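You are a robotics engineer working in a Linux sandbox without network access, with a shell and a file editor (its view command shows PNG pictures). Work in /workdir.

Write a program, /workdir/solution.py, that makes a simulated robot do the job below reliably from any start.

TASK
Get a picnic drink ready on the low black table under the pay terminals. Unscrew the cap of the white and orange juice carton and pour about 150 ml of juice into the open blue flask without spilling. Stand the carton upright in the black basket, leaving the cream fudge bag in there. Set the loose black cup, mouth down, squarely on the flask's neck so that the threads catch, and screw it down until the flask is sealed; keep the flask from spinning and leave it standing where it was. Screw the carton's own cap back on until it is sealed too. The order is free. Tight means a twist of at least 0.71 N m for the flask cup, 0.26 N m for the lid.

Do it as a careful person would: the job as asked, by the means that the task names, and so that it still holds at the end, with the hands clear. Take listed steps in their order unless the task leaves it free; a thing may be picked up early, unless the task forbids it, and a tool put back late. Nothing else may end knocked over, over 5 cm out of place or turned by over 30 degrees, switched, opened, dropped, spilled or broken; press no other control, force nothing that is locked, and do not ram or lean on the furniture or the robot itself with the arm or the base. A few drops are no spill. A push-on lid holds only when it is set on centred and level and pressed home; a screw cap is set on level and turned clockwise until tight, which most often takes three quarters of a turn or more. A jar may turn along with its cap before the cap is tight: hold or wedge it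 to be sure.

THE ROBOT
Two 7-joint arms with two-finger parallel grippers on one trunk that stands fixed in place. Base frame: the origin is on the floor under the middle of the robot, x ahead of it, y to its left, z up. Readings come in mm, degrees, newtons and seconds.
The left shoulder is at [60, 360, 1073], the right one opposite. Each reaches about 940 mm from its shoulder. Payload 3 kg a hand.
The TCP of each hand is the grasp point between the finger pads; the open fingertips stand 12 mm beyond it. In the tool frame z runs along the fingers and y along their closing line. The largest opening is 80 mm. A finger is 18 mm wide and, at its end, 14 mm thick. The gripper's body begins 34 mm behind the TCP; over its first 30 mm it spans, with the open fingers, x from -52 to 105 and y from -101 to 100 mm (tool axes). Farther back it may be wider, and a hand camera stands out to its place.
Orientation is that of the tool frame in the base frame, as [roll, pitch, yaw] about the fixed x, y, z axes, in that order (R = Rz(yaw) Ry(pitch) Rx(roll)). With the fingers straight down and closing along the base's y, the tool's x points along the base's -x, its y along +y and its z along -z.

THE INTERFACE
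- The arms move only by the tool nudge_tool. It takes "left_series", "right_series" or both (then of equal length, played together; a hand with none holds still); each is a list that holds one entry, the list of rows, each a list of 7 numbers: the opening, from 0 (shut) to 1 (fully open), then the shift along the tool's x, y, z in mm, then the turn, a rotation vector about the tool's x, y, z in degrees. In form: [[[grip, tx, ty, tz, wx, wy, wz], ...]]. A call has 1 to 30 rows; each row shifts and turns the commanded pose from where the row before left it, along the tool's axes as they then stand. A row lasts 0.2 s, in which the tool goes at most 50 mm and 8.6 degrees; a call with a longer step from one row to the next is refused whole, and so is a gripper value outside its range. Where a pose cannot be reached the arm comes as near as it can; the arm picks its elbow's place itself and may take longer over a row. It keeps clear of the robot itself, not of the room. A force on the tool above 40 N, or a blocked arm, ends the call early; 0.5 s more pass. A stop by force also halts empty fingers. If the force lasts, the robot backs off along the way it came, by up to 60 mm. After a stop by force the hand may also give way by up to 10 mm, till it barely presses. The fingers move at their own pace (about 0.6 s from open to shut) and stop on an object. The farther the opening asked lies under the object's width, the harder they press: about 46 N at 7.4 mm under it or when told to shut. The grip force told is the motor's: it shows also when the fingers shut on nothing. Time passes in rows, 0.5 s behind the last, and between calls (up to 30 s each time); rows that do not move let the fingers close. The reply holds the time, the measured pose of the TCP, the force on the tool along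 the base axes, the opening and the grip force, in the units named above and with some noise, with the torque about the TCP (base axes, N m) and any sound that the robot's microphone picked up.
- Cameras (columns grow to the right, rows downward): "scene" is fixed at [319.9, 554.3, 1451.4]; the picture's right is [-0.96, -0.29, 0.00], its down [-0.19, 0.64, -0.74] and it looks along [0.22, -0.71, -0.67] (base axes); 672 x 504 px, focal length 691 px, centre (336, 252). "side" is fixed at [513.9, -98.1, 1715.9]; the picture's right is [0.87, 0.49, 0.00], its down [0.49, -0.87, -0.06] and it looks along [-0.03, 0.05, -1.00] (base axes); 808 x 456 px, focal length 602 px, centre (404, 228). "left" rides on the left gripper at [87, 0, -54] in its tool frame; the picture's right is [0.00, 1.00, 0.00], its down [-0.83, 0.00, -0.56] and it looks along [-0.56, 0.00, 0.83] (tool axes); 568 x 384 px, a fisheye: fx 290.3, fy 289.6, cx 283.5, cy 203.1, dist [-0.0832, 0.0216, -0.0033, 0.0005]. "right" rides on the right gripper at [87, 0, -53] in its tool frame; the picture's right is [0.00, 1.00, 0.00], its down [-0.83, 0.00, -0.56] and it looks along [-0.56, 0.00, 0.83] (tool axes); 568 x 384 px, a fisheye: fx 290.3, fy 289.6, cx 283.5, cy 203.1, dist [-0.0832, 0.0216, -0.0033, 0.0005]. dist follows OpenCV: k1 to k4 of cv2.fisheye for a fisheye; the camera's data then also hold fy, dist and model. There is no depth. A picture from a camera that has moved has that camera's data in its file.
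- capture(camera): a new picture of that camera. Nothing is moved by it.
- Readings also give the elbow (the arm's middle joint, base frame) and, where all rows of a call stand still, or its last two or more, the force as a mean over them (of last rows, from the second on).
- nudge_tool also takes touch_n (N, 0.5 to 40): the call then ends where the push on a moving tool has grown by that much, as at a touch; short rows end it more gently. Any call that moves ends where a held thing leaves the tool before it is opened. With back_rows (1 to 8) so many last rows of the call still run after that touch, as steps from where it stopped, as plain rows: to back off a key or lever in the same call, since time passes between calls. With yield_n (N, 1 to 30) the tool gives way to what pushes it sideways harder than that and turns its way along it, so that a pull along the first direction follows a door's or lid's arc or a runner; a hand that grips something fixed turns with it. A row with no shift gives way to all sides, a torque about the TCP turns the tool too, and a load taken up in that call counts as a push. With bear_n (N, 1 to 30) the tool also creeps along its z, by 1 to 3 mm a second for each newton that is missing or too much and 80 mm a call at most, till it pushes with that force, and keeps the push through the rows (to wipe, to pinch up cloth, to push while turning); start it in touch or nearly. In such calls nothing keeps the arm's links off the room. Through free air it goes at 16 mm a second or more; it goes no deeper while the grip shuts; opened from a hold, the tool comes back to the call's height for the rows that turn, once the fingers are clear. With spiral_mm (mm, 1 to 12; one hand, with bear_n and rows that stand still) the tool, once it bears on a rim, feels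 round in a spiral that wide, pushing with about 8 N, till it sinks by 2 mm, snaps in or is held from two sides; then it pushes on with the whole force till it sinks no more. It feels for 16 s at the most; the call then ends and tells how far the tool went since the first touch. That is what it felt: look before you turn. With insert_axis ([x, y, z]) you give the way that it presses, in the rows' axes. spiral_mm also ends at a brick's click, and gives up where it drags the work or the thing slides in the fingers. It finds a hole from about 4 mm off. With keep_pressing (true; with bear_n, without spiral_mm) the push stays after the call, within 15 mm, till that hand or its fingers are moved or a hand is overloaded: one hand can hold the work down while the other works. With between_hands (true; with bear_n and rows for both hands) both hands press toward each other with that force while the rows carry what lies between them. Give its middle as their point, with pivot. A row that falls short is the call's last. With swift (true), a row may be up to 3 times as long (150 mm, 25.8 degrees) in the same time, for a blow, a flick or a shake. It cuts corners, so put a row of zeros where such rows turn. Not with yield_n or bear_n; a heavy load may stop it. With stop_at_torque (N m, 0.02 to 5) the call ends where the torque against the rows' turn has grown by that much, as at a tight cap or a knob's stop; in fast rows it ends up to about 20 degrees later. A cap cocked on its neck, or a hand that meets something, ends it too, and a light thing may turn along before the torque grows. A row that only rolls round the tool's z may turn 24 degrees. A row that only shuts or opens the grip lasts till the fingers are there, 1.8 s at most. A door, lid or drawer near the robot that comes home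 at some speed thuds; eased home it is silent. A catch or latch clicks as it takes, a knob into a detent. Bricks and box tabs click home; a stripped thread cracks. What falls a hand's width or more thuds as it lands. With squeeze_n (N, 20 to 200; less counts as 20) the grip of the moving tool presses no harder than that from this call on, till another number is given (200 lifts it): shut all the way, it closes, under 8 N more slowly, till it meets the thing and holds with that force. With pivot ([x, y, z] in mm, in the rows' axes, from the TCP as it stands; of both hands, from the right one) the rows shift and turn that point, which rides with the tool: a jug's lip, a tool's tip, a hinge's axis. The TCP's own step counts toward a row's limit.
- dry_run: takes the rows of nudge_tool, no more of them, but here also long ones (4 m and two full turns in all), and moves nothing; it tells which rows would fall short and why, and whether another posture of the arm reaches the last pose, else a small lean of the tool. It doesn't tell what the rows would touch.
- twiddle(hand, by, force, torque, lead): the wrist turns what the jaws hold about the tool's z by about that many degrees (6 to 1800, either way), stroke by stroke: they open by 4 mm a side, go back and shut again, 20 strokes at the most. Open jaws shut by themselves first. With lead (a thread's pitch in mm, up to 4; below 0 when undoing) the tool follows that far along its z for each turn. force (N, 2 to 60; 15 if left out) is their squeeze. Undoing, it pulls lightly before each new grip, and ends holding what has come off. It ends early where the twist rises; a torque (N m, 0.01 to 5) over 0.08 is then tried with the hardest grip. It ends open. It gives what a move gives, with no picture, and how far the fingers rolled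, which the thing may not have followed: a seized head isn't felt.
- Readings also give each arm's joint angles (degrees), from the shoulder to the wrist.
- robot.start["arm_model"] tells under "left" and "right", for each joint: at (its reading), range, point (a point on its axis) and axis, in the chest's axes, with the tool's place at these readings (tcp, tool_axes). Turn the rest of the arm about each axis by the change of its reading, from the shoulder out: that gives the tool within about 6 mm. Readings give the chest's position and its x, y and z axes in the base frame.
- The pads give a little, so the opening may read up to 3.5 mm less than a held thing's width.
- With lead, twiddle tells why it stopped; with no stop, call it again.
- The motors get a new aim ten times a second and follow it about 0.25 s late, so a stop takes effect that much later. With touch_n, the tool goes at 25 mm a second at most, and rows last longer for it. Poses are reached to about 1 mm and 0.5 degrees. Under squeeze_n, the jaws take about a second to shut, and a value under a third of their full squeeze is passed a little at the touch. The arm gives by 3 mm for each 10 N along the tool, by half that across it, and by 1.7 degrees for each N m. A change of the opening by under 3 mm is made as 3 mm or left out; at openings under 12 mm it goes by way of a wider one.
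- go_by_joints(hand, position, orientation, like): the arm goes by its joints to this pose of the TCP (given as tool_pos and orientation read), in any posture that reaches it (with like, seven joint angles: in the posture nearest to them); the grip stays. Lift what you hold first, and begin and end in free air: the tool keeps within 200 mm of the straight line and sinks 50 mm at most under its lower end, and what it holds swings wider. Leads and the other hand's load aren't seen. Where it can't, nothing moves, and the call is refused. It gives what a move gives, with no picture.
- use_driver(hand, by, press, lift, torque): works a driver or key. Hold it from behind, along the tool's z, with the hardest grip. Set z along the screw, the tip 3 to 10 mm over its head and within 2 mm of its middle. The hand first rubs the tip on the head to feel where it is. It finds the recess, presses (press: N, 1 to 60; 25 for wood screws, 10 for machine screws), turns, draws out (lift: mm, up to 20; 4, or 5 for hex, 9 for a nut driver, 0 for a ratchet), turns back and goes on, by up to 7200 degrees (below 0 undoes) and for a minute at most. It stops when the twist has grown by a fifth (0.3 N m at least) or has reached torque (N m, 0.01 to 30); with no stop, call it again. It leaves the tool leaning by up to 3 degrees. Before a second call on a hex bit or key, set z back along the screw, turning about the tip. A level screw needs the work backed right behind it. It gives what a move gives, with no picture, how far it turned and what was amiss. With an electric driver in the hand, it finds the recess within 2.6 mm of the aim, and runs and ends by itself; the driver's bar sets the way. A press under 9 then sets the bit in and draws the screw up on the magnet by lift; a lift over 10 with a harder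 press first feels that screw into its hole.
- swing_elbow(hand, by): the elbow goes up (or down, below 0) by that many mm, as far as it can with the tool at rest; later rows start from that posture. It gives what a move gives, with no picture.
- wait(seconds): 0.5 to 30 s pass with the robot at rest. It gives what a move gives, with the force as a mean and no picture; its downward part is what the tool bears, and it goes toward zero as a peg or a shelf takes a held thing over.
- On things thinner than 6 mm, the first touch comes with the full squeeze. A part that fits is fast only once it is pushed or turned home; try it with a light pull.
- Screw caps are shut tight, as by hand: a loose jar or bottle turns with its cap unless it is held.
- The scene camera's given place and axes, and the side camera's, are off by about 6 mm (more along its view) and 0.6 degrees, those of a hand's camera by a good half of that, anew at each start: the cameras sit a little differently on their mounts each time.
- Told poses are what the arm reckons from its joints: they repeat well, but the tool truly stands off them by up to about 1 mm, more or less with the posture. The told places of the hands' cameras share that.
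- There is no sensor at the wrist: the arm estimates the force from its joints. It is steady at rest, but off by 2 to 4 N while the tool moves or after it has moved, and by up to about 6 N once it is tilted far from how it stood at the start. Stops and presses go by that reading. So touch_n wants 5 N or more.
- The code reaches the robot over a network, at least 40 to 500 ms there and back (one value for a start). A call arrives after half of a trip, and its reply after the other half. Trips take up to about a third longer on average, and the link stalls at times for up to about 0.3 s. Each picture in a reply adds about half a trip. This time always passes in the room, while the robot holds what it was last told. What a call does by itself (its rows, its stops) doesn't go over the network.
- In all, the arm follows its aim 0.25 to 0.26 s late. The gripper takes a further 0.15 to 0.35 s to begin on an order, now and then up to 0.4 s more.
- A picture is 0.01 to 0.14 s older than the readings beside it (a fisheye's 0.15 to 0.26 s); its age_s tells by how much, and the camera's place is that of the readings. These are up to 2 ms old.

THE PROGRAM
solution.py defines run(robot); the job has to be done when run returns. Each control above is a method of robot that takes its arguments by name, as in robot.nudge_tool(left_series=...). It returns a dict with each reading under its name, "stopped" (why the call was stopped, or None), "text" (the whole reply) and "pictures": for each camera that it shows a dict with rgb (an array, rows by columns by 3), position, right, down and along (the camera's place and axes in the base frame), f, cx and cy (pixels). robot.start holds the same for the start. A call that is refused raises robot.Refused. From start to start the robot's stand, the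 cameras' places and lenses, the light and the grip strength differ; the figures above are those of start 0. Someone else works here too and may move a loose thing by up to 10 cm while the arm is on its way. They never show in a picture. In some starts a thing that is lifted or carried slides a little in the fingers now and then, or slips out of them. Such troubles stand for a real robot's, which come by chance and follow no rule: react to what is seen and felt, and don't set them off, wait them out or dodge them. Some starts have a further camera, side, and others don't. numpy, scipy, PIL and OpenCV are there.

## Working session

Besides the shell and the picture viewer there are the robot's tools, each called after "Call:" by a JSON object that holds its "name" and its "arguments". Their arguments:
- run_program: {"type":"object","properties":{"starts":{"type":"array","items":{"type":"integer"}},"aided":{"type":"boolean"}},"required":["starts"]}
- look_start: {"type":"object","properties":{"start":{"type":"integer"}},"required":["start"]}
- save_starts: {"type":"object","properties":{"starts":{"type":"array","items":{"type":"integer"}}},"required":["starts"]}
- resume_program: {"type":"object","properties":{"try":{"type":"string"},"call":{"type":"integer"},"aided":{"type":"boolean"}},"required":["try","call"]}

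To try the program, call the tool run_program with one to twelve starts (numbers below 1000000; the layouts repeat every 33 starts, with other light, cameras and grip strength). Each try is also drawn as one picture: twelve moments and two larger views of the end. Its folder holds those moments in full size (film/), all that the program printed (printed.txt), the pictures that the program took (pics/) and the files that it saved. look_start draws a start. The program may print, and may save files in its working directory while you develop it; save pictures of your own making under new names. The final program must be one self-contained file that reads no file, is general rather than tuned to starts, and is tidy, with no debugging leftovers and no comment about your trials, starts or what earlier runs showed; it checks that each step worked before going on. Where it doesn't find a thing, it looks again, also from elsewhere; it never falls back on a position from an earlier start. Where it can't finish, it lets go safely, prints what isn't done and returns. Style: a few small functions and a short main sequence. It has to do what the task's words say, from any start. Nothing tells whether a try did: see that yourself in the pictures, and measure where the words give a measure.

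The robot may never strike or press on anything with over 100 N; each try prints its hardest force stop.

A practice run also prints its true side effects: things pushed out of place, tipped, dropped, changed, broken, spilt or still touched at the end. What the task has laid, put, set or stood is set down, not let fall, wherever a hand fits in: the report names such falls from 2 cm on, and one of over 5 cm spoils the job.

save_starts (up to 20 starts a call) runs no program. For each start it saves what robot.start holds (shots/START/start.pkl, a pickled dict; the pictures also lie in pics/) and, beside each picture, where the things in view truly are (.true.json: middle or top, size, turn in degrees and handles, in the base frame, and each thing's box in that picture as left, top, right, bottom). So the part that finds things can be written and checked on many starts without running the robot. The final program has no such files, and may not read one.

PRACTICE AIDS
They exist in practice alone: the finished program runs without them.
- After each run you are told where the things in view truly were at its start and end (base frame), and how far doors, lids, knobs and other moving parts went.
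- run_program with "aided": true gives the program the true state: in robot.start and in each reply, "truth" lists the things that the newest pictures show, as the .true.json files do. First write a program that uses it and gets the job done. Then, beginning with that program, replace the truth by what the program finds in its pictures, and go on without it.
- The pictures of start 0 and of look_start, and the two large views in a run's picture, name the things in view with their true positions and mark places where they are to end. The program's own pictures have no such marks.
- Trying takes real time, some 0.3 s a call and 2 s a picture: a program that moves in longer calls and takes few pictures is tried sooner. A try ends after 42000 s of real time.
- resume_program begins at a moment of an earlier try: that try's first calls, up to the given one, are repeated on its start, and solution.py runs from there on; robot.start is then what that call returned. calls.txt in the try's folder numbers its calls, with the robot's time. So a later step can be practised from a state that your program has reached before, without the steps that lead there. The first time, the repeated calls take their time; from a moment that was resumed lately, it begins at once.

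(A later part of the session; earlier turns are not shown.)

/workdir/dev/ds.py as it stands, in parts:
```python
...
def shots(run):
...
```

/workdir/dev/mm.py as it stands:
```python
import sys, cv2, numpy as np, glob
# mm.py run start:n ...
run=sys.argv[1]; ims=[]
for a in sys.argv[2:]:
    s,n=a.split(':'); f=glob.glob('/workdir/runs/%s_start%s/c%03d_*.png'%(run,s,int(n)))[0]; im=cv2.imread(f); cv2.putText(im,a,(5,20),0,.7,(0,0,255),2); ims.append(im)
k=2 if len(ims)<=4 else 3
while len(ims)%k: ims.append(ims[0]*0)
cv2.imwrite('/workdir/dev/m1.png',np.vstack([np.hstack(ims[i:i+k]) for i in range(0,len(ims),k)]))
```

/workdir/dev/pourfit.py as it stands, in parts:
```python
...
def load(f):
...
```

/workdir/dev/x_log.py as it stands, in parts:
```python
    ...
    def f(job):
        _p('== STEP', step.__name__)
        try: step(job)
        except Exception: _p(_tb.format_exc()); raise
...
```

View /workdir/runs/012_start26/film.png

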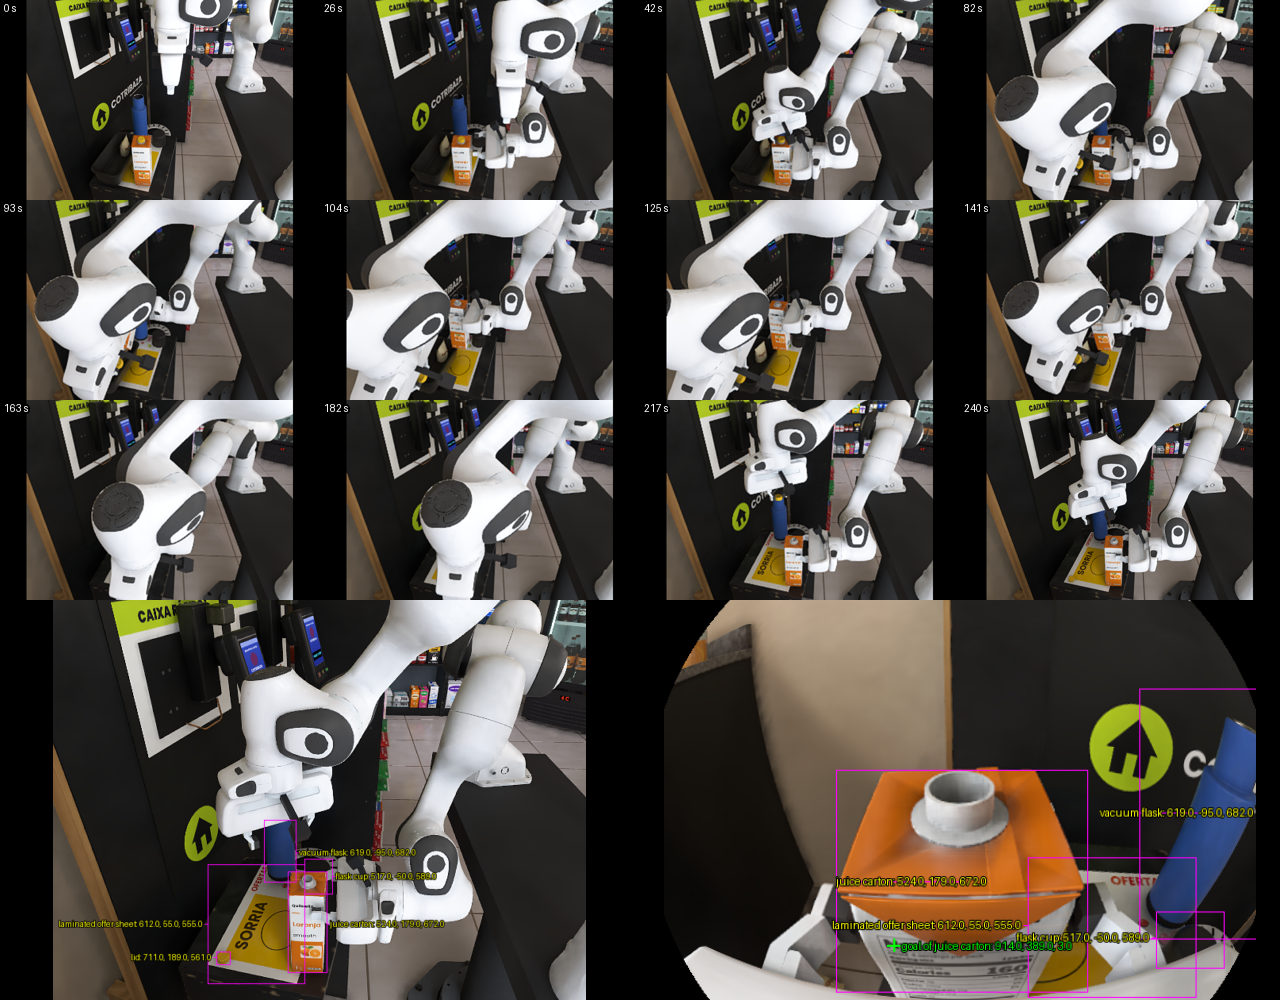

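```bash
cd /workdir/runs && cat > ../dev/lg.sh <<'E'
#!/bin/bash
# lg.sh run start from to
sed -n "/$3/,/$4/p" /workdir/runs/$1_start$2/log.txt | grep -v "   TEXT" | sed 's/left_series/L/;s/right_series/R/;s/nudge_tool//;s/ w=[0-9]*//;s/\.0\([],]\)/\1/g;s/ yaw [-0-9.]* tilt None z None//g;s/black plastic //g;s/vacuum //;s/juice //;s/; laminated[^;]*//;s/; crumpled[^;]*//g;s/ {.camera.*}//;s/; the commanded.*//' | cut -c1-${5:-260}
E
chmod +x ../dev/lg.sh; ../dev/lg.sh 012 26 "STEP pour" "STEP stand"; echo; ../dev/lg.sh 012 28 "STEP set_cup" "zzz" | grep -v "locate flask_shape 9" | head -75
```

```text
== STEP pour
#26 t=84.5 r  {'R': 8} -> [560.9, 179.7, 831.5] tilt 0.3 gw 65.3 gf 28.7 F [1.7, 3.2, -5.2] Mz 0.08 -0.15 
#27 t=84.5 r capture -> [560.9, 179.7, 831.5] tilt 0.3 gw 65.3 gf 28.7 F [1.7, 3.2, -5.2] Mz 0.08 -0.15 
      T carton [569, 179, 766] yaw -180.0 tilt 1 z [649, 883]; flask [619, -95, 682] yaw 180.0 tilt 0 z [556, 809]; basket [693, 106, 558]; lid [592, 417, 924] yaw 43.0 tilt 25 z [911, 937]; basket [693, 106, 598] yaw -105.0 tilt 0 z [556, 641]; fudge bag [681
   locate carton_shape 1 support 0.14 foot [570, 178.8, 675.9] yaw 0.1 z [0.3, 0.5, 100] moved 9.49
#28 t=86.7 r  {'R': 5} -> [541, 71.3, 830.4] tilt 0.4 gw 65.3 gf 29.2 F [1.1, 4.1, -3.4] Mz 0.09 -0.26 
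#29 t=86.7 r capture -> [541, 71.3, 830.4] tilt 0.4 gw 65.3 gf 29.2 F [1.1, 4.1, -3.4] Mz 0.09 -0.26 
      T carton [549, 70, 765] yaw 170.0 tilt 0 z [648, 882]; flask [619, -95, 682] yaw 180.0 tilt 0 z [556, 809]; basket [693, 106, 558]; lid [592, 417, 924] yaw 43.0 tilt 25 z [911, 937]; flask cup [517, -50, 589] yaw 180.0 tilt 0 z [556, 622]; fudge bag [681
   locate carton_shape 1 support 0.12 foot [550.5, 70.7, 676] yaw -10.27 z [0.2, -0.8, 100] moved 8.31
   locate flask_shape 1 support 0.64 foot [619.9, -97.4, 555.5] yaw -0.22 z [0.1, 0, 100] moved 3.58
   locate flask_shape 9 support 0.63 foot [619.8, -97.2, 555.5] yaw -0.18 z [0.1, -0, 100] moved 3.37
#30 t=88.7 r  {'R': 3} -> [587.5, 59.8, 830.9] tilt 0.0 gw 65.3 gf 29.1 F [2.6, 2.3, -3.9] Mz 0.1 -0.05 
#31 t=88.7 r capture -> [587.5, 59.8, 830.9] tilt 0.0 gw 65.3 gf 29.1 F [2.6, 2.3, -3.9] Mz 0.1 -0.05 
      T carton [596, 58, 765] yaw 170.0 tilt 1 z [648, 882]; flask [619, -95, 682] yaw 180.0 tilt 0 z [556, 809]; basket [693, 106, 558]; lid [592, 417, 924] yaw 43.0 tilt 25 z [911, 937]; fudge bag [681, 29, 604] yaw -99.0 tilt 0 z [560, 648]; basket [693, 10
   locate carton_shape 1 support 0.14 foot [597.1, 57.8, 669.1] yaw -9.98 z [-0, 0.2, 100] moved 15.76
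   locate flask_shape 1 support 0.62 foot [619, -96.7, 555.5] yaw -0.08 z [0, 0, 100] moved 1.29
   locate flask_shape 9 support 0.62 foot [619, -96.7, 555.5] yaw -0.08 z [0, 0, 100] moved 1.29
#32 t=92.9 r  {'R': 14} -> [626.7, 3.3, 813.8] tilt 54.6 gw 65.3 gf 28.9 F [1.1, 3.3, -4.4] Mz 0.19 -0.08 
#33 t=98.6 r  {'R': 25} -> [634.2, 43.8, 831] tilt 0.7 gw 65.3 gf 28.8 F [1.1, 3.2, -4.6] Mz 0.19 -0.1 
   POURED 0.0
#34 t=99.9 r  {'R': 3} -> [586.9, 61.2, 830.7] tilt 0.2 gw 65.3 gf 28.5 F [1.5, 3.4, -3.8] Mz 0.18 -0.18 
#35 t=99.9 r capture -> [586.9, 61.2, 830.7] tilt 0.2 gw 65.3 gf 28.5 F [1.5, 3.4, -3.8] Mz 0.18 -0.18 
      T carton [595, 59, 765] yaw 170.0 tilt 1 z [648, 882]; flask [619, -95, 682] yaw 180.0 tilt 0 z [556, 809]; basket [700, 142, 558]; lid [592, 417, 924] yaw 43.0 tilt 25 z [911, 937]; fudge bag [688, 65, 604] yaw -102.0 tilt 0 z [560, 648]; flask cup [517
   locate carton_shape 1 support 0.14 foot [596.6, 58.7, 668.8] yaw -10.04 z [-0.2, 0.5, 100] moved 15.82
== STEP stand_carton

== STEP set_cup
#66 t=173.5 r  {'R': 8} -> [443, -62.9, 733.4] tilt 22.0 gw 80.0 gf 0.1 F [2.7, -4.9, 4.6] Mz 0.14 0.04 
#67 t=173.5 r capture -> [443, -62.9, 733.4] tilt 22.0 gw 80.0 gf 0.1 F [2.7, -4.9, 4.6] Mz 0.14 0.04 
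      T carton [696, 75, 676] yaw 169.0 tilt 0 z [560, 793]; flask [619, -145, 682] yaw 180.0 tilt 0 z [556, 809]; basket [693, 56, 558]; flask cup [517, -100, 589] yaw 180.0 tilt 0 z [556, 622]; fudge bag [681, -21, 604] yaw -99.0 tilt 0 z [560, 648]; lid [69
   locate cup_shape 1 support 0.88 foot [517.9, -101, 555] yaw -2.08 z [-0.1, -0, 100] moved 5.03
   locate cup_shape 9 support 0.89 foot [517.9, -101, 555] yaw -1.93 z [-0.1, -0, 100] moved 5.01
#68 t=175.4 r  {'R': 5} -> [469.4, -73.2, 632.3] tilt 22.0 gw 80.0 gf 0.1 F [0.5, -6.6, 6.4] Mz 0.22 0.33 
#69 t=175.4 r capture -> [469.4, -73.2, 632.3] tilt 22.0 gw 80.0 gf 0.1 F [0.5, -6.6, 6.4] Mz 0.22 0.33 
      T carton [696, 75, 676] yaw 169.0 tilt 0 z [560, 793]; flask [619, -145, 682] yaw 180.0 tilt 0 z [556, 809]; basket [693, 56, 558]; flask cup [517, -100, 589] yaw 180.0 tilt 0 z [556, 622]; fudge bag [681, -21, 604] yaw -99.0 tilt 0 z [560, 648]; basket 
   locate cup_shape 1 support 0.87 foot [518.4, -101.2, 555.2] yaw -2.99 z [0.1, 0, 100] moved 0.59
   locate cup_shape 9 support 0.84 foot [518.3, -101.2, 555.3] yaw 3.28 z [0.1, 0.1, 100] moved 0.56
#70 t=177.4 r  {'R': 5} -> [512, -97, 602.5] tilt 22.0 gw 80.0 gf 0.1 F [0.3, -6, 4.9] Mz 0.22 0.19 
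#71 t=178.8 r  {'R': 1, 'squeeze_n': 28} -> [512, -97, 602.5] tilt 22.0 gw 72.0 gf 29.2 F [0.4, -5.8, 5] Mz 0.21 0.19 
   EXC Slipped the cup slipped out of the fingers
#72 t=181.6 r  {'R': 11} -> [511.5, -97.8, 792.3] tilt 22.3 gw 67.6 gf 0.1 F [1.2, -4.4, 4.5] Mz 0.21 0.11 STOP stopped in row 11 (right hand): the held thing left the tool
#73 t=182.8 r  {'R': 1} -> [511.6, -97.7, 792.4] tilt 22.2 gw 80.0 gf 0.2 F [1.3, -4.4, 4.6] Mz 0.21 0.1 
#74 t=184.2 r  {'R': 4} -> [471.3, -74.3, 811.3] tilt 22.2 gw 80.0 gf 0.0 F [2.4, -6.4, 3.6] Mz 0.22 0.17 
#75 t=185.7 r  {'R': 4} -> [446.7, -59.6, 733.5] tilt 22.1 gw 80.0 gf 0.1 F [1.2, -6.9, 5.5] Mz 0.24 0.23 
#76 t=185.7 r capture -> [446.7, -59.6, 733.5] tilt 22.1 gw 80.0 gf 0.1 F [1.2, -6.9, 5.5] Mz 0.24 0.23 
      T carton [696, 75, 676] yaw 169.0 tilt 0 z [560, 793]; flask [619, -145, 682] yaw 180.0 tilt 0 z [556, 809]; basket [693, 56, 558]; flask cup [519, -94, 589] yaw 177.0 tilt 0 z [556, 622]; fudge bag [681, -21, 604] yaw -99.0 tilt 0 z [560, 648]; lid [696
   locate cup_shape 1 support 0.9 foot [520.3, -94.2, 555.1] yaw 0.1 z [-0.1, -0, 100] moved 7.16
   locate cup_shape 9 support 0.89 foot [520.4, -94.2, 555.1] yaw 1.16 z [-0.1, -0, 100] moved 7.21
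#77 t=187.5 r  {'R': 4} -> [472, -66.7, 631.7] tilt 21.9 gw 80.0 gf 0.1 F [1.5, -6.3, 4.9] Mz -0.08 0.19 
#78 t=187.5 r capture -> [472, -66.7, 631.7] tilt 21.9 gw 80.0 gf 0.1 F [1.5, -6.3, 4.9] Mz -0.08 0.19 
      T carton [696, 75, 676] yaw 169.0 tilt 0 z [560, 793]; flask [619, -145, 682] yaw 180.0 tilt 0 z [556, 809]; basket [693, 56, 558]; flask cup [519, -94, 589] yaw 177.0 tilt 0 z [556, 622]; fudge bag [681, -21, 604] yaw -99.0 tilt 0 z [560, 648]; basket [
   locate cup_shape 1 support 0.88 foot [519.7, -93.7, 555.4] yaw 3.03 z [0, -0.1, 100] moved 0.87
   locate cup_shape 9 support 0.88 foot [519.7, -93.7, 555.4] yaw 2.94 z [0, -0.1, 100] moved 0.88
#79 t=189.5 r  {'R': 5} -> [513.9, -90.2, 602.4] tilt 22.0 gw 80.0 gf 0.2 F [0.4, -6.4, 5.8] Mz -0.09 0.24 
#80 t=190.9 r  {'R': 1, 'squeeze_n': 28} -> [513.9, -90, 602.5] tilt 22.0 gw 71.6 gf 29.6 F [0, -6.5, 5.9] Mz -0.09 0.25 
#81 t=193.7 r  {'R': 11} -> [513.6, -89.9, 792.4] tilt 22.0 gw 71.2 gf 29.2 F [1.4, -7, 4.2] Mz 0.06 0.29 
#82 t=194.7 r  {'R': 2} -> [494.8, -74.4, 805.1] tilt 22.0 gw 71.2 gf 29.1 F [2, -7.2, 4.8] Mz 0.01 0.36 
#83 t=194.7 r capture -> [494.8, -74.4, 805.1] tilt 22.0 gw 71.2 gf 29.1 F [2, -7.2, 4.8] Mz 0.01 0.36 
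      T carton [696, 75, 676] yaw 169.0 tilt 0 z [560, 793]; flask [619, -145, 682] yaw 180.0 tilt 0 z [556, 809]; basket [693, 56, 558]; flask cup [501, -77, 791] yaw 176.0 tilt 0 z [758, 824]; lid [696, 75, 791] yaw 82.0 tilt 0 z [785, 796]; fudge bag [681, 
   locate cup_shape 1 support 0.6 foot [502.6, -77.8, 756.4] yaw -0.56 z [-0.4, 0.4, 100] moved 2.61
   locate flask_shape 1 support 0.83 foot [619.1, -144.6, 555.3] yaw -0.91 z [0.1, -0.1, 100] moved 2.78
#84 t=196.1 r  {'R': 2} -> [515.7, -85.4, 788.9] tilt 22.0 gw 71.2 gf 29.2 F [-0.5, -5.1, 4.4] Mz 0.03 0.31 
#85 t=196.1 r capture -> [515.7, -85.4, 788.9] tilt 22.0 gw 71.2 gf 29.2 F [-0.5, -5.1, 4.4] Mz 0.03 0.31 
      T carton [696, 75, 676] yaw 169.0 tilt 0 z [560, 793]; flask [619, -145, 682] yaw 180.0 tilt 0 z [556, 809]; basket [693, 56, 558]; flask cup [522, -88, 775] yaw 177.0 tilt 0 z [742, 808]; lid [696, 75, 791] yaw 82.0 tilt 0 z [785, 796]; fudge bag [681, 
   locate cup_shape 1 support 0.56 foot [524, -88.4, 739.1] yaw -0.01 z [-0, -0, 100] moved 1.27
   locate flask_shape 1 support 0.82 foot [618.5, -144.8, 555.6] yaw -0.93 z [0, -0.2, 100] moved 0.79
#86 t=198.2 r  {'R': 5} -> [528.1, -94.4, 877.5] tilt 22.1 gw 71.2 gf 29.1 F [0.2, -4.7, 3.2] Mz 0.02 0.23 
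#87 t=198.2 r capture -> [528.1, -94.4, 877.5] tilt 22.1 gw 71.2 gf 29.1 F [0.2, -4.7, 3.2] Mz 0.02 0.23 
      T carton [696, 75, 676] yaw 169.0 tilt 0 z [560, 793]; flask [619, -145, 682] yaw 180.0 tilt 0 z [556, 809]; basket [693, 56, 558]; flask cup [534, -97, 860] yaw 176.0 tilt 2 z [824, 895]; lid [696, 75, 791] yaw 82.0 tilt 0 z [785, 796]; fudge bag [681, 
   locate cup_shape 1 support 0.69 foot [536.9, -97.3, 823.1] yaw -0.42 z [-0.4, 0.1, 100] moved 4.68
#88 t=200.0 r  {'R': 5} -> [610.2, -142.9, 875.1] tilt 22.1 gw 71.2 gf 29.3 F [0.9, -6.5, 5.3] Mz 0.02 0.19 
#89 t=200.0 r capture -> [610.2, -142.9, 875.1] tilt 22.1 gw 71.2 gf 29.3 F [0.9, -6.5, 5.3] Mz 0.02 0.19 
      T carton [696, 75, 676] yaw 169.0 tilt 0 z [560, 793]; flask [619, -145, 682] yaw 180.0 tilt 0 z [556, 809]; basket [693, 56, 558]; flask cup [616, -146, 857] yaw 176.0 tilt 2 z [822, 892]; lid [696, 75, 791] yaw 82.0 tilt 0 z [785, 796]; fudge bag [681,
   locate cup_shape 1 support 0.86 foot [616.7, -146.3, 823.4] yaw -0.29 z [-0.1, -0, 100] moved 3.41
#90 t=201.2 r  {'R': 2} -> [611.9, -142.3, 867.1] tilt 22.1 gw 71.2 gf 29.1 F [-0.6, -5.8, 6.5] Mz -0.05 0.27 
#91 t=203.2 r  {'R': 30, 'touch_n': 6} -> [613, -141.9, 860.1] tilt 21.7 gw 71.2 gf 29.2 F [-0.1, -5.1, 5.7] Mz 0.04 0.29 STOP stopped in row 7 (right hand): the force on the tool changed by as much as was asked
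#92 t=205.4 r  {'R': 8} -> [516, -86.8, 879.6] tilt 22.2 gw 71.2 gf 29.2 F [1.2, -8, 5] Mz 0.05 0.28 
#93 t=206.9 r  {'R': 4} -> [493.3, -73.5, 805.2] tilt 22.3 gw 71.2 gf 29.4 F [1.2, -6.2, 3.7] Mz 0.2 0.38 
#94 t=206.9 r capture -> [493.3, -73.5, 805.2] tilt 22.3 gw 71.2 gf 29.4 F [1.2, -6.2, 3.7] Mz 0.2 0.38 
      T carton [696, 75, 676] yaw 169.0 tilt 0 z [560, 793]; flask [619, -145, 682] yaw 180.0 tilt 0 z [556, 809]; basket [693, 56, 558]; flask cup [499, -76, 787] yaw 176.0 tilt 3 z [752, 823]; lid [696, 75, 791] yaw 82.0 tilt 0 z [785, 796]; fudge bag [681, 
   locate cup_shape 1 support 0.83 foot [499.7, -76.9, 753.4] yaw -0.05 z [1, -0.4, 100] moved 0.32
   locate flask_shape 1 support 0.86 foot [618.7, -144.6, 555.8] yaw -0.82 z [0, -0.2, 100] moved 0.76
#95 t=208.3 r  {'R': 2} -> [515.3, -85, 790.4] tilt 21.6 gw 71.2 gf 29.0 F [-0.8, -7.4, 5.4] Mz 0.14 0.39 
#96 t=208.3 r capture -> [515.3, -85, 790.4] tilt 21.6 gw 71.2 gf 29.0 F [-0.8, -7.4, 5.4] Mz 0.14 0.39 
      T carton [696, 75, 676] yaw 169.0 tilt 0 z [560, 793]; flask [619, -145, 682] yaw 180.0 tilt 0 z [556, 809]; basket [693, 56, 558]; flask cup [521, -88, 772] yaw 176.0 tilt 2 z [738, 807]; lid [696, 75, 791] yaw 82.0 tilt 0 z [785, 796]; fudge bag [681, 
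   locate cup_shape 1 support 0.72 foot [522, -88.6, 738.1] yaw -0.34 z [-0.5, 0.1, 100] moved 0.87
   locate flask_shape 1 support 0.87 foot [618.6, -145, 555.9] yaw -0.47 z [-0, -0.2, 100] moved 0.2
#97 t=210.4 r  {'R': 5} -> [529.7, -94.6, 880.5] tilt 22.2 gw 71.2 gf 28.7 F [1.5, -5.9, 3.1] Mz 0.21 0.15 
#98 t=210.4 r capture -> [529.7, -94.6, 880.5] tilt 22.2 gw 71.2 gf 28.7 F [1.5, -5.9, 3.1] Mz 0.21 0.15 
      T carton [696, 75, 676] yaw 169.0 tilt 0 z [560, 793]; flask [619, -145, 682] yaw 180.0 tilt 0 z [556, 809]; basket [693, 56, 558]; flask cup [535, -97, 863] yaw 176.0 tilt 3 z [827, 898]; lid [696, 75, 791] yaw 82.0 tilt 0 z [785, 796]; fudge bag [681, 
   locate cup_shape 1 support 0.8 foot [536.2, -98.2, 829.4] yaw -0.49 z [0.3, -0.2, 100] moved 1.27
#99 t=212.3 r  {'R': 5} -> [612.1, -140.9, 871.7] tilt 22.0 gw 71.2 gf 28.8 F [-0.2, -7.2, 5.3] Mz -0.13 0.48 
#100 t=212.3 r capture -> [612.1, -140.9, 871.7] tilt 22.0 gw 71.2 gf 28.8 F [-0.2, -7.2, 5.3] Mz -0.13 0.48 
      T carton [696, 75, 676] yaw 169.0 tilt 0 z [560, 793]; flask [619, -145, 682] yaw 180.0 tilt 0 z [556, 809]; basket [693, 56, 558]; flask cup [618, -144, 854] yaw 176.0 tilt 2 z [819, 889]; lid [696, 75, 791] yaw 82.0 tilt 0 z [785, 796]; fudge bag [681,
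   locate cup_shape 1 support 0.84 foot [618.3, -144.2, 819.8] yaw -0.12 z [-0.2, -0.5, 100] moved 0.98
#101 t=213.6 r  {'R': 2} -> [612.9, -141.9, 867.9] tilt 22.1 gw 71.2 gf 29.0 F [0.2, -7.2, 6.8] Mz -0.15 0.37 
#102 t=215.8 r  {'R': 30, 'touch_n': 6} -> [613.6, -141.8, 860.1] tilt 21.7 gw 71.2 gf 29.2 F [1.1, -6.4, 5] Mz -0.19 0.23 STOP stopped in row 8 (right hand): the force on the tool changed by as much as was asked
#103 t=218.0 r  {'R': 8} -> [516.2, -87.2, 880.3] tilt 22.1 gw 71.2 gf 29.5 F [2.3, -5.3, 4.8] Mz -0.01 0.31 
#104 t=219.4 r  {'R': 4} -> [492.8, -72.8, 805.5] tilt 22.2 gw 71.2 gf 29.6 F [0.8, -6.2, 5.6] Mz 0.05 0.15 
#105 t=219.4 r capture -> [492.8, -72.8, 805.5] tilt 22.2 gw 71.2 gf 29.6 F [0.8, -6.2, 5.6] Mz 0.05 0.15 
      T carton [696, 75, 676] yaw 169.0 tilt 0 z [560, 793]; flask [619, -145, 682] yaw 180.0 tilt 0 z [556, 809]; basket [693, 56, 558]; flask cup [498, -75, 788] yaw 176.0 tilt 2 z [753, 823]; lid [696, 75, 791] yaw 82.0 tilt 0 z [785, 796]; fudge bag [681, 
```

```bash
cd /workdir/runs && f(){ sed -E 's/T carton[^;]*; //; s/basket \[[^;]*; //g; s/fudge[^;]*;?//; s/lid \[[^;]*;?//; s/ gw.*F / F /'; }; ../dev/lg.sh 012 28 "^#109" "zzz" 400| grep -v "locate flask_shape 9" | f | head -24; for s in 17 19 22; do echo "== $s"; ../dev/lg.sh 012 $s "STEP set_cup" "STEP seal" 400 | grep -v " 9 support" | f | tail -22; done
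```

```text
#109 t=223.0 r capture -> [529.3, -94.2, 879.5] tilt 21.7 F [0, -5.2, 5.5] Mz 0.02 0.02 
      flask [619, -145, 682] yaw 180.0 tilt 0 z [556, 809]; flask cup [535, -97, 862] yaw 176.0 tilt 2 z [827, 897];   basket [693, 56, 598] yaw -105.0 tilt 0 z [556, 641]
   locate cup_shape 1 support 0.84 foot [536.1, -97.7, 829] yaw -0.35 z [-0.6, -0.7, 100] moved 1.65
#110 t=224.8 r  {'R': 5} -> [611.5, -141.5, 871.8] tilt 21.7 F [0.4, -5, 4.7] Mz 0.07 0.31 
#111 t=224.8 r capture -> [611.5, -141.5, 871.8] tilt 21.7 F [0.4, -5, 4.7] Mz 0.07 0.31 
      flask [619, -145, 682] yaw 180.0 tilt 0 z [556, 809]; flask cup [617, -144, 854] yaw 176.0 tilt 2 z [819, 889];   basket [693, 56, 598] yaw -105.0 tilt 0 z [556, 641]
   locate cup_shape 1 support 0.86 foot [618.1, -144.5, 820.1] yaw -0.31 z [-0.5, 0.3, 100] moved 1.63
#112 t=226.0 r  {'R': 2} -> [612.7, -142.3, 868] tilt 22.3 F [1, -5.8, 6.2] Mz 0.06 0.21 
#113 t=228.2 r  {'R': 30, 'touch_n': 6} -> [612.4, -142, 860.6] tilt 22.1 F [1.3, -5.9, 6.3] Mz 0.06 0.23 STOP stopped in row 8 (right hand): the force on the tool changed by as much as was asked
#114 t=230.4 r  {'R': 8} -> [516.3, -88.3, 879.6] tilt 22.2 F [2.4, -4.4, 4.6] Mz -0.1 0.08 
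Traceback (most recent call last):
  File "solution.py", line 928, in f
    try: step(job)
         ~~~~^^^^^
  File "solution.py", line 795, in set_cup
    raise Trouble('the cup does not go over the neck')
<run_path>.Trouble: the cup does not go over the neck

#115 t=231.7 r  {'R': 3} -> [514, -91.1, 879.7] tilt 22.2 F [2.5, -4.1, 5] Mz -0.1 0.02 
#116 t=238.3 r  {'R': 30, 'touch_n': 6} -> [514.4, -91.4, 824.5] tilt 22.2 F [1.4, -5.8, 4] Mz -0.1 0.14 
#117 t=244.9 r  {'R': 30, 'touch_n': 6} -> [515, -91.3, 769.4] tilt 22.2 F [1.4, -6.6, 8.3] Mz -0.09 0.48 
#118 t=251.5 r  {'R': 30, 'touch_n': 6} -> [514.9, -91.6, 714.4] tilt 22.2 F [0.1, -6, 8.1] Mz -0.04 0.31 
#119 t=258.1 r  {'R': 30, 'touch_n': 6} -> [515.7, -91.8, 659.3] tilt 22.2 F [1.2, -6, 6.8] Mz 0.04 0.22 
#120 t=264.8 r  {'R': 30, 'touch_n': 6} -> [515.9, -92, 608.1] tilt 22.0 F [1.3, -5, 6.9] Mz 0.05 0.32 STOP stopped in row 30 (right hand): the force on the tool changed by as much as was asked
== 17
      flask [619, -145, 682] yaw 180.0 tilt 0 z [556, 809]; flask cup [501, -77, 792] yaw 177.0 tilt 0 z [758, 825];   basket [693, 56, 598] yaw -105.0 tilt 0 z [556, 641]
   locate cup_shape 1 support 0.54 foot [505.2, -77.5, 753.5] yaw 0.14 z [-0.7, -0, 100] moved 6.89
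   locate flask_shape 1 support 0.88 foot [618.5, -143.9, 555.8] yaw -1.03 z [0.1, -0.1, 100] moved 1.87
#76 t=203.2 r  {'R': 2} -> [514.9, -84.4, 790.2] tilt 21.9 F [0.4, 0.4, 1.3] Mz 0.1 -0.2 
#77 t=203.2 r capture -> [514.9, -84.4, 790.2] tilt 21.9 F [0.4, 0.4, 1.3] Mz 0.1 -0.2 
      flask [619, -145, 682] yaw 180.0 tilt 0 z [556, 809]; flask cup [522, -89, 776] yaw 177.0 tilt 0 z [743, 809];   basket [693, 56, 598] yaw -105.0 tilt 0 z [556, 641]
   locate cup_shape 1 support 0.52 foot [526.5, -90.7, 736.8] yaw -0.22 z [-1.1, 0.3, 100] moved 2.04
   locate flask_shape 1 support 0.82 foot [618, -144.1, 556] yaw -0.61 z [0, -0.2, 100] moved 0.73
#78 t=205.4 r  {'R': 5} -> [525, -91.2, 881] tilt 22.0 F [0.2, 0.6, 0.4] Mz 0.1 -0.17 
#79 t=205.4 r capture -> [525, -91.2, 881] tilt 22.0 F [0.2, 0.6, 0.4] Mz 0.1 -0.17 
      flask [619, -145, 682] yaw 180.0 tilt 0 z [556, 809]; flask cup [532, -95, 867] yaw 177.0 tilt 0 z [834, 900];   basket [693, 56, 598] yaw -105.0 tilt 0 z [556, 641]
   locate cup_shape 1 support 0.65 foot [534.8, -94.7, 830.6] yaw -0.12 z [-1.4, 0.3, 100] moved 4.33
#80 t=207.3 r  {'R': 5} -> [609.1, -140.7, 871.3] tilt 22.0 F [-1, 1.7, -0.5] Mz 0.08 -0.25 
#81 t=207.3 r capture -> [609.1, -140.7, 871.3] tilt 22.0 F [-1, 1.7, -0.5] Mz 0.08 -0.25 
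      flask [619, -145, 682] yaw 180.0 tilt 0 z [556, 809]; flask cup [616, -145, 857] yaw 177.0 tilt 0 z [824, 891];   basket [693, 56, 598] yaw -105.0 tilt 0 z [556, 641]
   locate cup_shape 1 support 0.64 foot [618, -143.8, 821.9] yaw 0.5 z [-0.9, 0.3, 100] moved 1.14
#82 t=208.7 r  {'R': 2} -> [610.4, -140.8, 866.2] tilt 21.9 F [-1.2, 2, 0.9] Mz 0.09 -0.12 
#83 t=215.4 r  {'R': 30, 'touch_n': 6} -> [610.6, -141.3, 810.8] tilt 21.9 F [0.8, 0.5, 1.2] Mz 0.07 -0.05 
#84 t=217.3 r  {'R': 7, 'touch_n': 6} -> [611.4, -141, 805.7] tilt 22.1 F [0.5, 0.8, 0.6] Mz 0.07 -0.12 STOP stopped in row 6 (right hand): the force on the tool changed by as much as was asked
#85 t=218.5 r  {'R': 1} -> [610.6, -141.5, 805.8] tilt 22.1 F [1.1, 0.8, 1.3] Mz 0.07 -0.14 
#86 t=220.2 r  {'R': 5} -> [554.7, -108.4, 831.7] tilt 22.1 F [0.4, 0.2, -0.7] Mz 0.05 -0.21 
== STEP seal_flask
== 19
      flask [619, -95, 682] yaw 180.0 tilt 0 z [556, 809]; flask cup [499, -26, 792] yaw 180.0 tilt 0 z [759, 825];   basket [693, 106, 598] yaw -105.0 tilt 0 z [556, 641]
   locate cup_shape 1 support 0.78 foot [498.6, -26.2, 759.7] yaw 0.01 z [0.4, -0.1, 100] moved 0.75
   locate flask_shape 1 support 0.86 foot [618.8, -94.2, 555.9] yaw -1.03 z [0, -0.3, 100] moved 0.71
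#76 t=221.7 r  {'R': 2} -> [515.5, -34.7, 790.1] tilt 22.1 F [3.9, -1.5, 2.5] Mz -0.12 -0.08 
#77 t=221.7 r capture -> [515.5, -34.7, 790.1] tilt 22.1 F [3.9, -1.5, 2.5] Mz -0.12 -0.08 
      flask [619, -95, 682] yaw 180.0 tilt 0 z [556, 809]; flask cup [521, -38, 776] yaw 180.0 tilt 1 z [743, 810];   basket [693, 106, 598] yaw -105.0 tilt 0 z [556, 641]
   locate cup_shape 1 support 0.72 foot [523, -37, 741.7] yaw 0.01 z [-0.5, -0.5, 100] moved 2.81
   locate flask_shape 1 support 0.77 foot [618.3, -94, 556.1] yaw -0.83 z [0, -0.2, 100] moved 1.01
#78 t=224.4 r  {'R': 5} -> [528.7, -44.4, 876.4] tilt 22.1 F [4.4, 0.3, 3.2] Mz -0.15 -0.22 
#79 t=224.4 r capture -> [528.7, -44.4, 876.4] tilt 22.1 F [4.4, 0.3, 3.2] Mz -0.15 -0.22 
      flask [619, -95, 682] yaw 180.0 tilt 0 z [556, 809]; flask cup [535, -48, 862] yaw -180.0 tilt 0 z [829, 896];   basket [693, 106, 598] yaw -105.0 tilt 0 z [556, 641]
   locate cup_shape 1 support 0.72 foot [534.3, -47.6, 827] yaw 0.03 z [0.3, -0.4, 100] moved 1.83
#80 t=226.9 r  {'R': 5} -> [612.9, -91.8, 871] tilt 21.8 F [4.1, -3.1, 2.3] Mz -0.14 -0.02 
#81 t=226.9 r capture -> [612.9, -91.8, 871] tilt 21.8 F [4.1, -3.1, 2.3] Mz -0.14 -0.02 
      flask [619, -95, 682] yaw 180.0 tilt 0 z [556, 809]; flask cup [619, -95, 857] yaw 180.0 tilt 0 z [824, 890];   basket [693, 106, 598] yaw -105.0 tilt 0 z [556, 641]
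   locate cup_shape 1 support 0.91 foot [619, -94.2, 823.8] yaw -0.08 z [-0.7, -0.2, 100] moved 2.4
#82 t=228.7 r  {'R': 2} -> [612.9, -91.5, 862.9] tilt 21.8 F [3.9, -0.9, 3.5] Mz -0.12 -0.08 
#83 t=235.6 r  {'R': 30, 'touch_n': 6} -> [612.6, -91.2, 808.1] tilt 22.3 F [4, -2.6, 1.8] Mz -0.14 -0.13 
#84 t=237.2 r  {'R': 6, 'touch_n': 6} -> [613.1, -91.4, 805.6] tilt 22.4 F [3.5, -2.4, 1.9] Mz -0.13 -0.16 STOP stopped in row 4 (right hand): the force on the tool changed by as much as was asked
#85 t=238.5 r  {'R': 1} -> [613.1, -91.3, 805.6] tilt 22.4 F [3.7, -1.9, 1.5] Mz -0.13 -0.15 
#86 t=240.4 r  {'R': 5} -> [556.5, -59.5, 831.9] tilt 22.4 F [3.6, -0.9, 2.2] Mz -0.1 -0.24 
== STEP seal_flask
== 22
      flask [619, -95, 682] yaw 180.0 tilt 0 z [556, 809]; flask cup [499, -28, 791] yaw 180.0 tilt 0 z [758, 825];   basket [693, 106, 598] yaw -105.0 tilt 0 z [556, 641]
   locate cup_shape 1 support 0.79 foot [499, -28, 759] yaw -0.11 z [0.2, -0.3, 100] moved 1.04
   locate flask_shape 1 support 0.84 foot [618.6, -95, 555.8] yaw -1.0 z [0.1, -0.2, 100] moved 1.98
#76 t=193.2 r  {'R': 2} -> [515.3, -35.4, 789.5] tilt 22.4 F [-3, -4.4, -0.2] Mz -0.13 0.54 
#77 t=193.2 r capture -> [515.3, -35.4, 789.5] tilt 22.4 F [-3, -4.4, -0.2] Mz -0.13 0.54 
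      flask [619, -95, 682] yaw 180.0 tilt 0 z [556, 809]; flask cup [521, -38, 775] yaw -180.0 tilt 1 z [741, 808];   basket [693, 106, 598] yaw -105.0 tilt 0 z [556, 641]
   locate cup_shape 1 support 0.85 foot [521.4, -38.4, 742.3] yaw 0.54 z [0.8, -0.9, 100] moved 0.44
   locate flask_shape 1 support 0.79 foot [618.3, -95.7, 556.1] yaw -1.23 z [0.1, -0.1, 100] moved 0.64
#78 t=195.3 r  {'R': 5} -> [529.5, -45, 875.4] tilt 21.7 F [-3.8, -1.9, -1.5] Mz -0.05 0.34 
#79 t=195.3 r capture -> [529.5, -45, 875.4] tilt 21.7 F [-3.8, -1.9, -1.5] Mz -0.05 0.34 
      flask [619, -95, 682] yaw 180.0 tilt 0 z [556, 809]; flask cup [536, -48, 861] yaw 180.0 tilt 0 z [827, 894];   basket [693, 106, 598] yaw -105.0 tilt 0 z [556, 641]
   locate cup_shape 1 support 0.63 foot [537.4, -48.3, 826.9] yaw -0.26 z [-1, -0.1, 100] moved 1.73
#80 t=197.0 r  {'R': 5} -> [611.6, -92.1, 869.5] tilt 22.0 F [-3.8, -3.8, -0.7] Mz -0.26 0.53 
#81 t=197.0 r capture -> [611.6, -92.1, 869.5] tilt 22.0 F [-3.8, -3.8, -0.7] Mz -0.26 0.53 
      flask [619, -95, 682] yaw 180.0 tilt 0 z [556, 809]; flask cup [617, -95, 855] yaw -180.0 tilt 0 z [821, 888];   basket [693, 106, 598] yaw -105.0 tilt 0 z [556, 641]
   locate cup_shape 1 support 0.86 foot [617.5, -95.2, 821.7] yaw 0.3 z [-0, -0.5, 100] moved 1.66
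#82 t=198.1 r  {'R': 2} -> [612.8, -92.2, 864.1] tilt 22.0 F [-3.7, -4.9, 0.4] Mz -0.19 0.68 
#83 t=204.7 r  {'R': 30, 'touch_n': 6} -> [613.9, -93.5, 811.7] tilt 22.0 F [-2.1, -4.9, 1.3] Mz -0.18 0.58 
#84 t=206.5 r  {'R': 7, 'touch_n': 6} -> [614, -92.7, 806.4] tilt 21.9 F [-2.4, -4.4, 1.3] Mz -0.2 0.64 STOP stopped in row 6 (right hand): the force on the tool changed by as much as was asked
#85 t=207.5 r  {'R': 1} -> [614, -92.8, 806.3] tilt 21.9 F [-2.1, -4.2, 1] Mz -0.2 0.66 
#86 t=209.1 r  {'R': 5} -> [557.9, -61, 832.5] tilt 22.0 F [-0.5, -4.3, -0.2] Mz -0.15 0.4 
== STEP seal_flask
```

```bash
cd /workdir/dev && grep -n "def place_cup" -A22 e9.py; python3 mm.py 012 28:83 28:87 28:89 28:100 17:78 17:76 2>&1 | tail -1; ls ../runs/012_start17 | tr '\n' ' '
```

```text
85:def place_cup(b):
86-    R = pose(-30, 22); z = R[:, 2]; zh = pose(-30, 0)[:, 2]; back = 7 * zh
87-    for h, d in ((700, 90), (610, 60)):
88-        for k in range(3):
89-            U = xy(b, 'flask cup'); b.move(Rr, U + [0, 0, h] - d * z, R); see(b, Rr, f'cup{h}'); b.show(Rr, 'look')
90-            if np.linalg.norm(xy(b, 'flask cup') - U) < 3: break
91-    b.move(Rr, U + [0, 0, 603] - back, mm=12); b.show(Rr); b.jaw(Rr, 0, squeeze_n=30); b.show(Rr, 'cup'); see(b, Rr, 'cup held'); b.tr('flask cup')
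92-    F = xy(b, 'vacuum flask')
93-    b.move(Rr, b.p(Rr) + [0, 0, 40], mm=20); b.move(Rr, F + [0, 0, 790] - 120 * zh); see(b, Rr, 'cup790'); b.show(Rr); F = xy(b, 'vacuum flask'); b.tr('flask cup')
94-    if b.w(Rr) < 50: raise RuntimeError('cup lost')
95-    b.move(Rr, F + [0, 0, 875] - 110 * zh); see(b, Rr, 'cup875')
96-    b.move(Rr, F + [0, 0, 864] - back, mm=20); see(b, Rr, 'cup864'); b.tr('flask cup', 'vacuum flask'); b.show(Rr)
97-    b.move(Rr, b.p(Rr) + [0, 0, -66], mm=2.2, touch_n=6); b.show(Rr, 'cup on'); see(b, Rr, 'cup on'); b.tr('flask cup')
98-    b.jaw(Rr, 80); b.move(Rr, b.p(Rr) - 70 * z, mm=20); see(b, Rr, 'cup left'); b.tr('flask cup')
99-
100-def screw_cup(b):
101-    F = xy(b, 'vacuum flask'); R = pose(-5, 0)
102-    b.move(Rr, F + [0, 0, 740] - 100 * R[:, 2], R); see(b, Rr, 'body740'); b.move(Rr, F + [0, 0, 655] - 75 * R[:, 2]); see(b, Rr, 'body655')
103-    b.move(Rr, F + [0, 0, 655] - 7 * R[:, 2], mm=10); b.show(Rr); b.jaw(Rr, 0, squeeze_n=200); b.show(Rr, 'body'); see(b, Rr, 'body held')
104-    b.joints(L, F + [0, 170, 890], pose(-90, 20), [0, 26, -5, 135, 85, 94, 18]); b.show(L); see(b, L, 'far')
105-    zc = b.truth['flask cup']['centre'][2] + 33 - 15
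106-    def at(az, z): return F + [0, 0, z] - 7 * pose(az, 0)[:, 2], pose(az, 20)
107-    p, R = at(-75, zc); b.move(L, p - 60 * R[:, 2], R); see(b, L, 'near'); b.move(L, p, mm=12); b.show(L); b.jaw(L, 0)
IndexError: list index out of range
c003_left.png c004_right.png c007_right.png c009_right.png c012_right.png c017_left.png c019_left.png c025_left.png c027_right.png c029_right.png c031_right.png c035_right.png c037_left.png c039_left.png c042_right.png c051_left.png c053_left.png c055_left.png c057_left.png c063_right.png c068_right.png c070_right.png c075_right.png c077_right.png c079_right.png c081_right.png c088_right.png c090_right.png c096_left.png c098_left.png calls.txt film film.png log.txt pics printed.txt shots.pkl solution.py 
```

```bash
cd /workdir/dev && python3 - <<'E'
import json,numpy as np
for s in range(5,17):
    S=json.load(open(f'../runs/011_start{s}/shots.json'))
    for x in S:
        if x['tag'] in('cup864','cup on','cup left'):
            t={a['name']:a for a in x['truth']}
            c=t.get('flask cup',{}); f=t.get('vacuum flask',{})
            print(s,x['tag'],np.round(x['r']['right_tool_pos'],1),c.get('centre'),c.get('tilt'),c.get('foot_top_z'),f.get('centre'),f.get('tilt'))
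E
python3 mm.py 012 28:83 28:87 28:89 28:100 17:79 17:81
```

```text
5 cup864 [ 613.1 -139.8  864.5] [620.0, -144.0, 849.0] 0 [816.0, 882.0] [619.0, -145.0, 682.0] 0
5 cup on [ 613.6 -139.8  806.9] [620.0, -143.0, 791.0] 0 [758.0, 825.0] [620.0, -143.0, 682.0] 0
5 cup left [ 556.7 -108.   833.5] [620.0, -143.0, 791.0] 0 [758.0, 825.0] [620.0, -143.0, 682.0] 0
6 cup864 [ 613.2 -191.2  864.3] [620.0, -194.0, 849.0] 0 [816.0, 883.0] [619.0, -195.0, 682.0] 0
6 cup on [ 613.3 -190.3  808. ] [621.0, -194.0, 792.0] 1 [758.0, 826.0] [622.0, -193.0, 682.0] 1
6 cup left [ 556.6 -158.1  834.3] [624.0, -192.0, 791.0] 0 [758.0, 825.0] [624.0, -192.0, 682.0] 0
7 cup864 [613.3 -89.7 863.1] [620.0, -93.0, 849.0] 0 [816.0, 882.0] [619.0, -95.0, 682.0] 0
7 cup on [612.5 -89.5 806.1] [619.0, -93.0, 792.0] 0 [758.0, 825.0] [619.0, -92.0, 682.0] 0
7 cup left [557.  -57.5 832. ] [619.0, -92.0, 791.0] 0 [758.0, 825.0] [619.0, -92.0, 682.0] 0
8 cup864 [ 612.6 -140.3  864.1] [619.0, -145.0, 850.0] 0 [817.0, 883.0] [619.0, -145.0, 682.0] 0
8 cup on [ 613.6 -140.9  806. ] [620.0, -145.0, 791.0] 0 [758.0, 825.0] [620.0, -145.0, 682.0] 0
8 cup left [ 556.2 -109.   832.1] [620.0, -145.0, 791.0] 0 [758.0, 825.0] [620.0, -145.0, 682.0] 0
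9 cup864 [ 613.2 -191.6  863.5] [620.0, -195.0, 849.0] 0 [816.0, 882.0] [619.0, -195.0, 682.0] 0
9 cup on [ 612.6 -191.1  806.1] [619.0, -195.0, 792.0] 0 [758.0, 825.0] [619.0, -195.0, 682.0] 0
9 cup left [ 556.5 -159.3  832.8] [618.0, -195.0, 791.0] 0 [758.0, 825.0] [618.0, -195.0, 682.0] 0
11 cup864 [ 613.5 -141.6  863.9] [620.0, -145.0, 849.0] 0 [816.0, 883.0] [619.0, -145.0, 682.0] 0
11 cup on [ 612.9 -141.8  806.2] [619.0, -145.0, 792.0] 0 [758.0, 825.0] [619.0, -145.0, 682.0] 0
11 cup left [ 556.6 -108.7  832.8] [618.0, -144.0, 791.0] 0 [758.0, 825.0] [618.0, -144.0, 682.0] 0
12 cup864 [ 613.1 -191.8  864.1] [619.0, -196.0, 850.0] 0 [817.0, 883.0] [619.0, -195.0, 682.0] 0
12 cup on [ 613.2 -191.6  805.6] [619.0, -195.0, 792.0] 0 [758.0, 825.0] [619.0, -195.0, 682.0] 0
12 cup left [ 556.9 -159.4  831.8] [619.0, -195.0, 791.0] 0 [758.0, 825.0] [619.0, -195.0, 682.0] 0
13 cup864 [614.1 -91.5 864.2] [619.0, -95.0, 849.0] 0 [816.0, 882.0] [619.0, -95.0, 682.0] 0
13 cup on [613.2 -91.2 806.5] [619.0, -95.0, 792.0] 0 [758.0, 825.0] [619.0, -95.0, 682.0] 0
13 cup left [556.3 -58.7 832.6] [618.0, -95.0, 791.0] 0 [758.0, 825.0] [618.0, -95.0, 682.0] 0
14 cup864 [ 612.5 -141.4  863.1] [619.0, -145.0, 849.0] 0 [816.0, 882.0] [619.0, -145.0, 682.0] 0
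14 cup on [ 612.4 -140.9  805.1] [619.0, -145.0, 792.0] 0 [758.0, 825.0] [619.0, -145.0, 682.0] 0
14 cup left [ 556.3 -108.5  831.8] [619.0, -145.0, 791.0] 0 [758.0, 825.0] [619.0, -145.0, 682.0] 0
15 cup864 [ 612.7 -191.6  863.9] [621.0, -196.0, 850.0] 1 [816.0, 883.0] [619.0, -195.0, 682.0] 0
15 cup on [ 612.2 -191.3  805.9] [620.0, -196.0, 792.0] 0 [758.0, 825.0] [619.0, -195.0, 682.0] 0
15 cup left [ 556.  -159.3  832.1] [619.0, -194.0, 791.0] 0 [758.0, 825.0] [619.0, -194.0, 682.0] 0
16 cup864 [612.9 -91.4 864.9] [619.0, -95.0, 851.0] 0 [818.0, 884.0] [619.0, -95.0, 682.0] 0
16 cup on [613.4 -90.  806.4] [620.0, -94.0, 791.0] 0 [758.0, 825.0] [620.0, -94.0, 682.0] 0
16 cup left [556.4 -58.9 832.8] [620.0, -94.0, 791.0] 0 [758.0, 825.0] [620.0, -94.0, 682.0] 0
```

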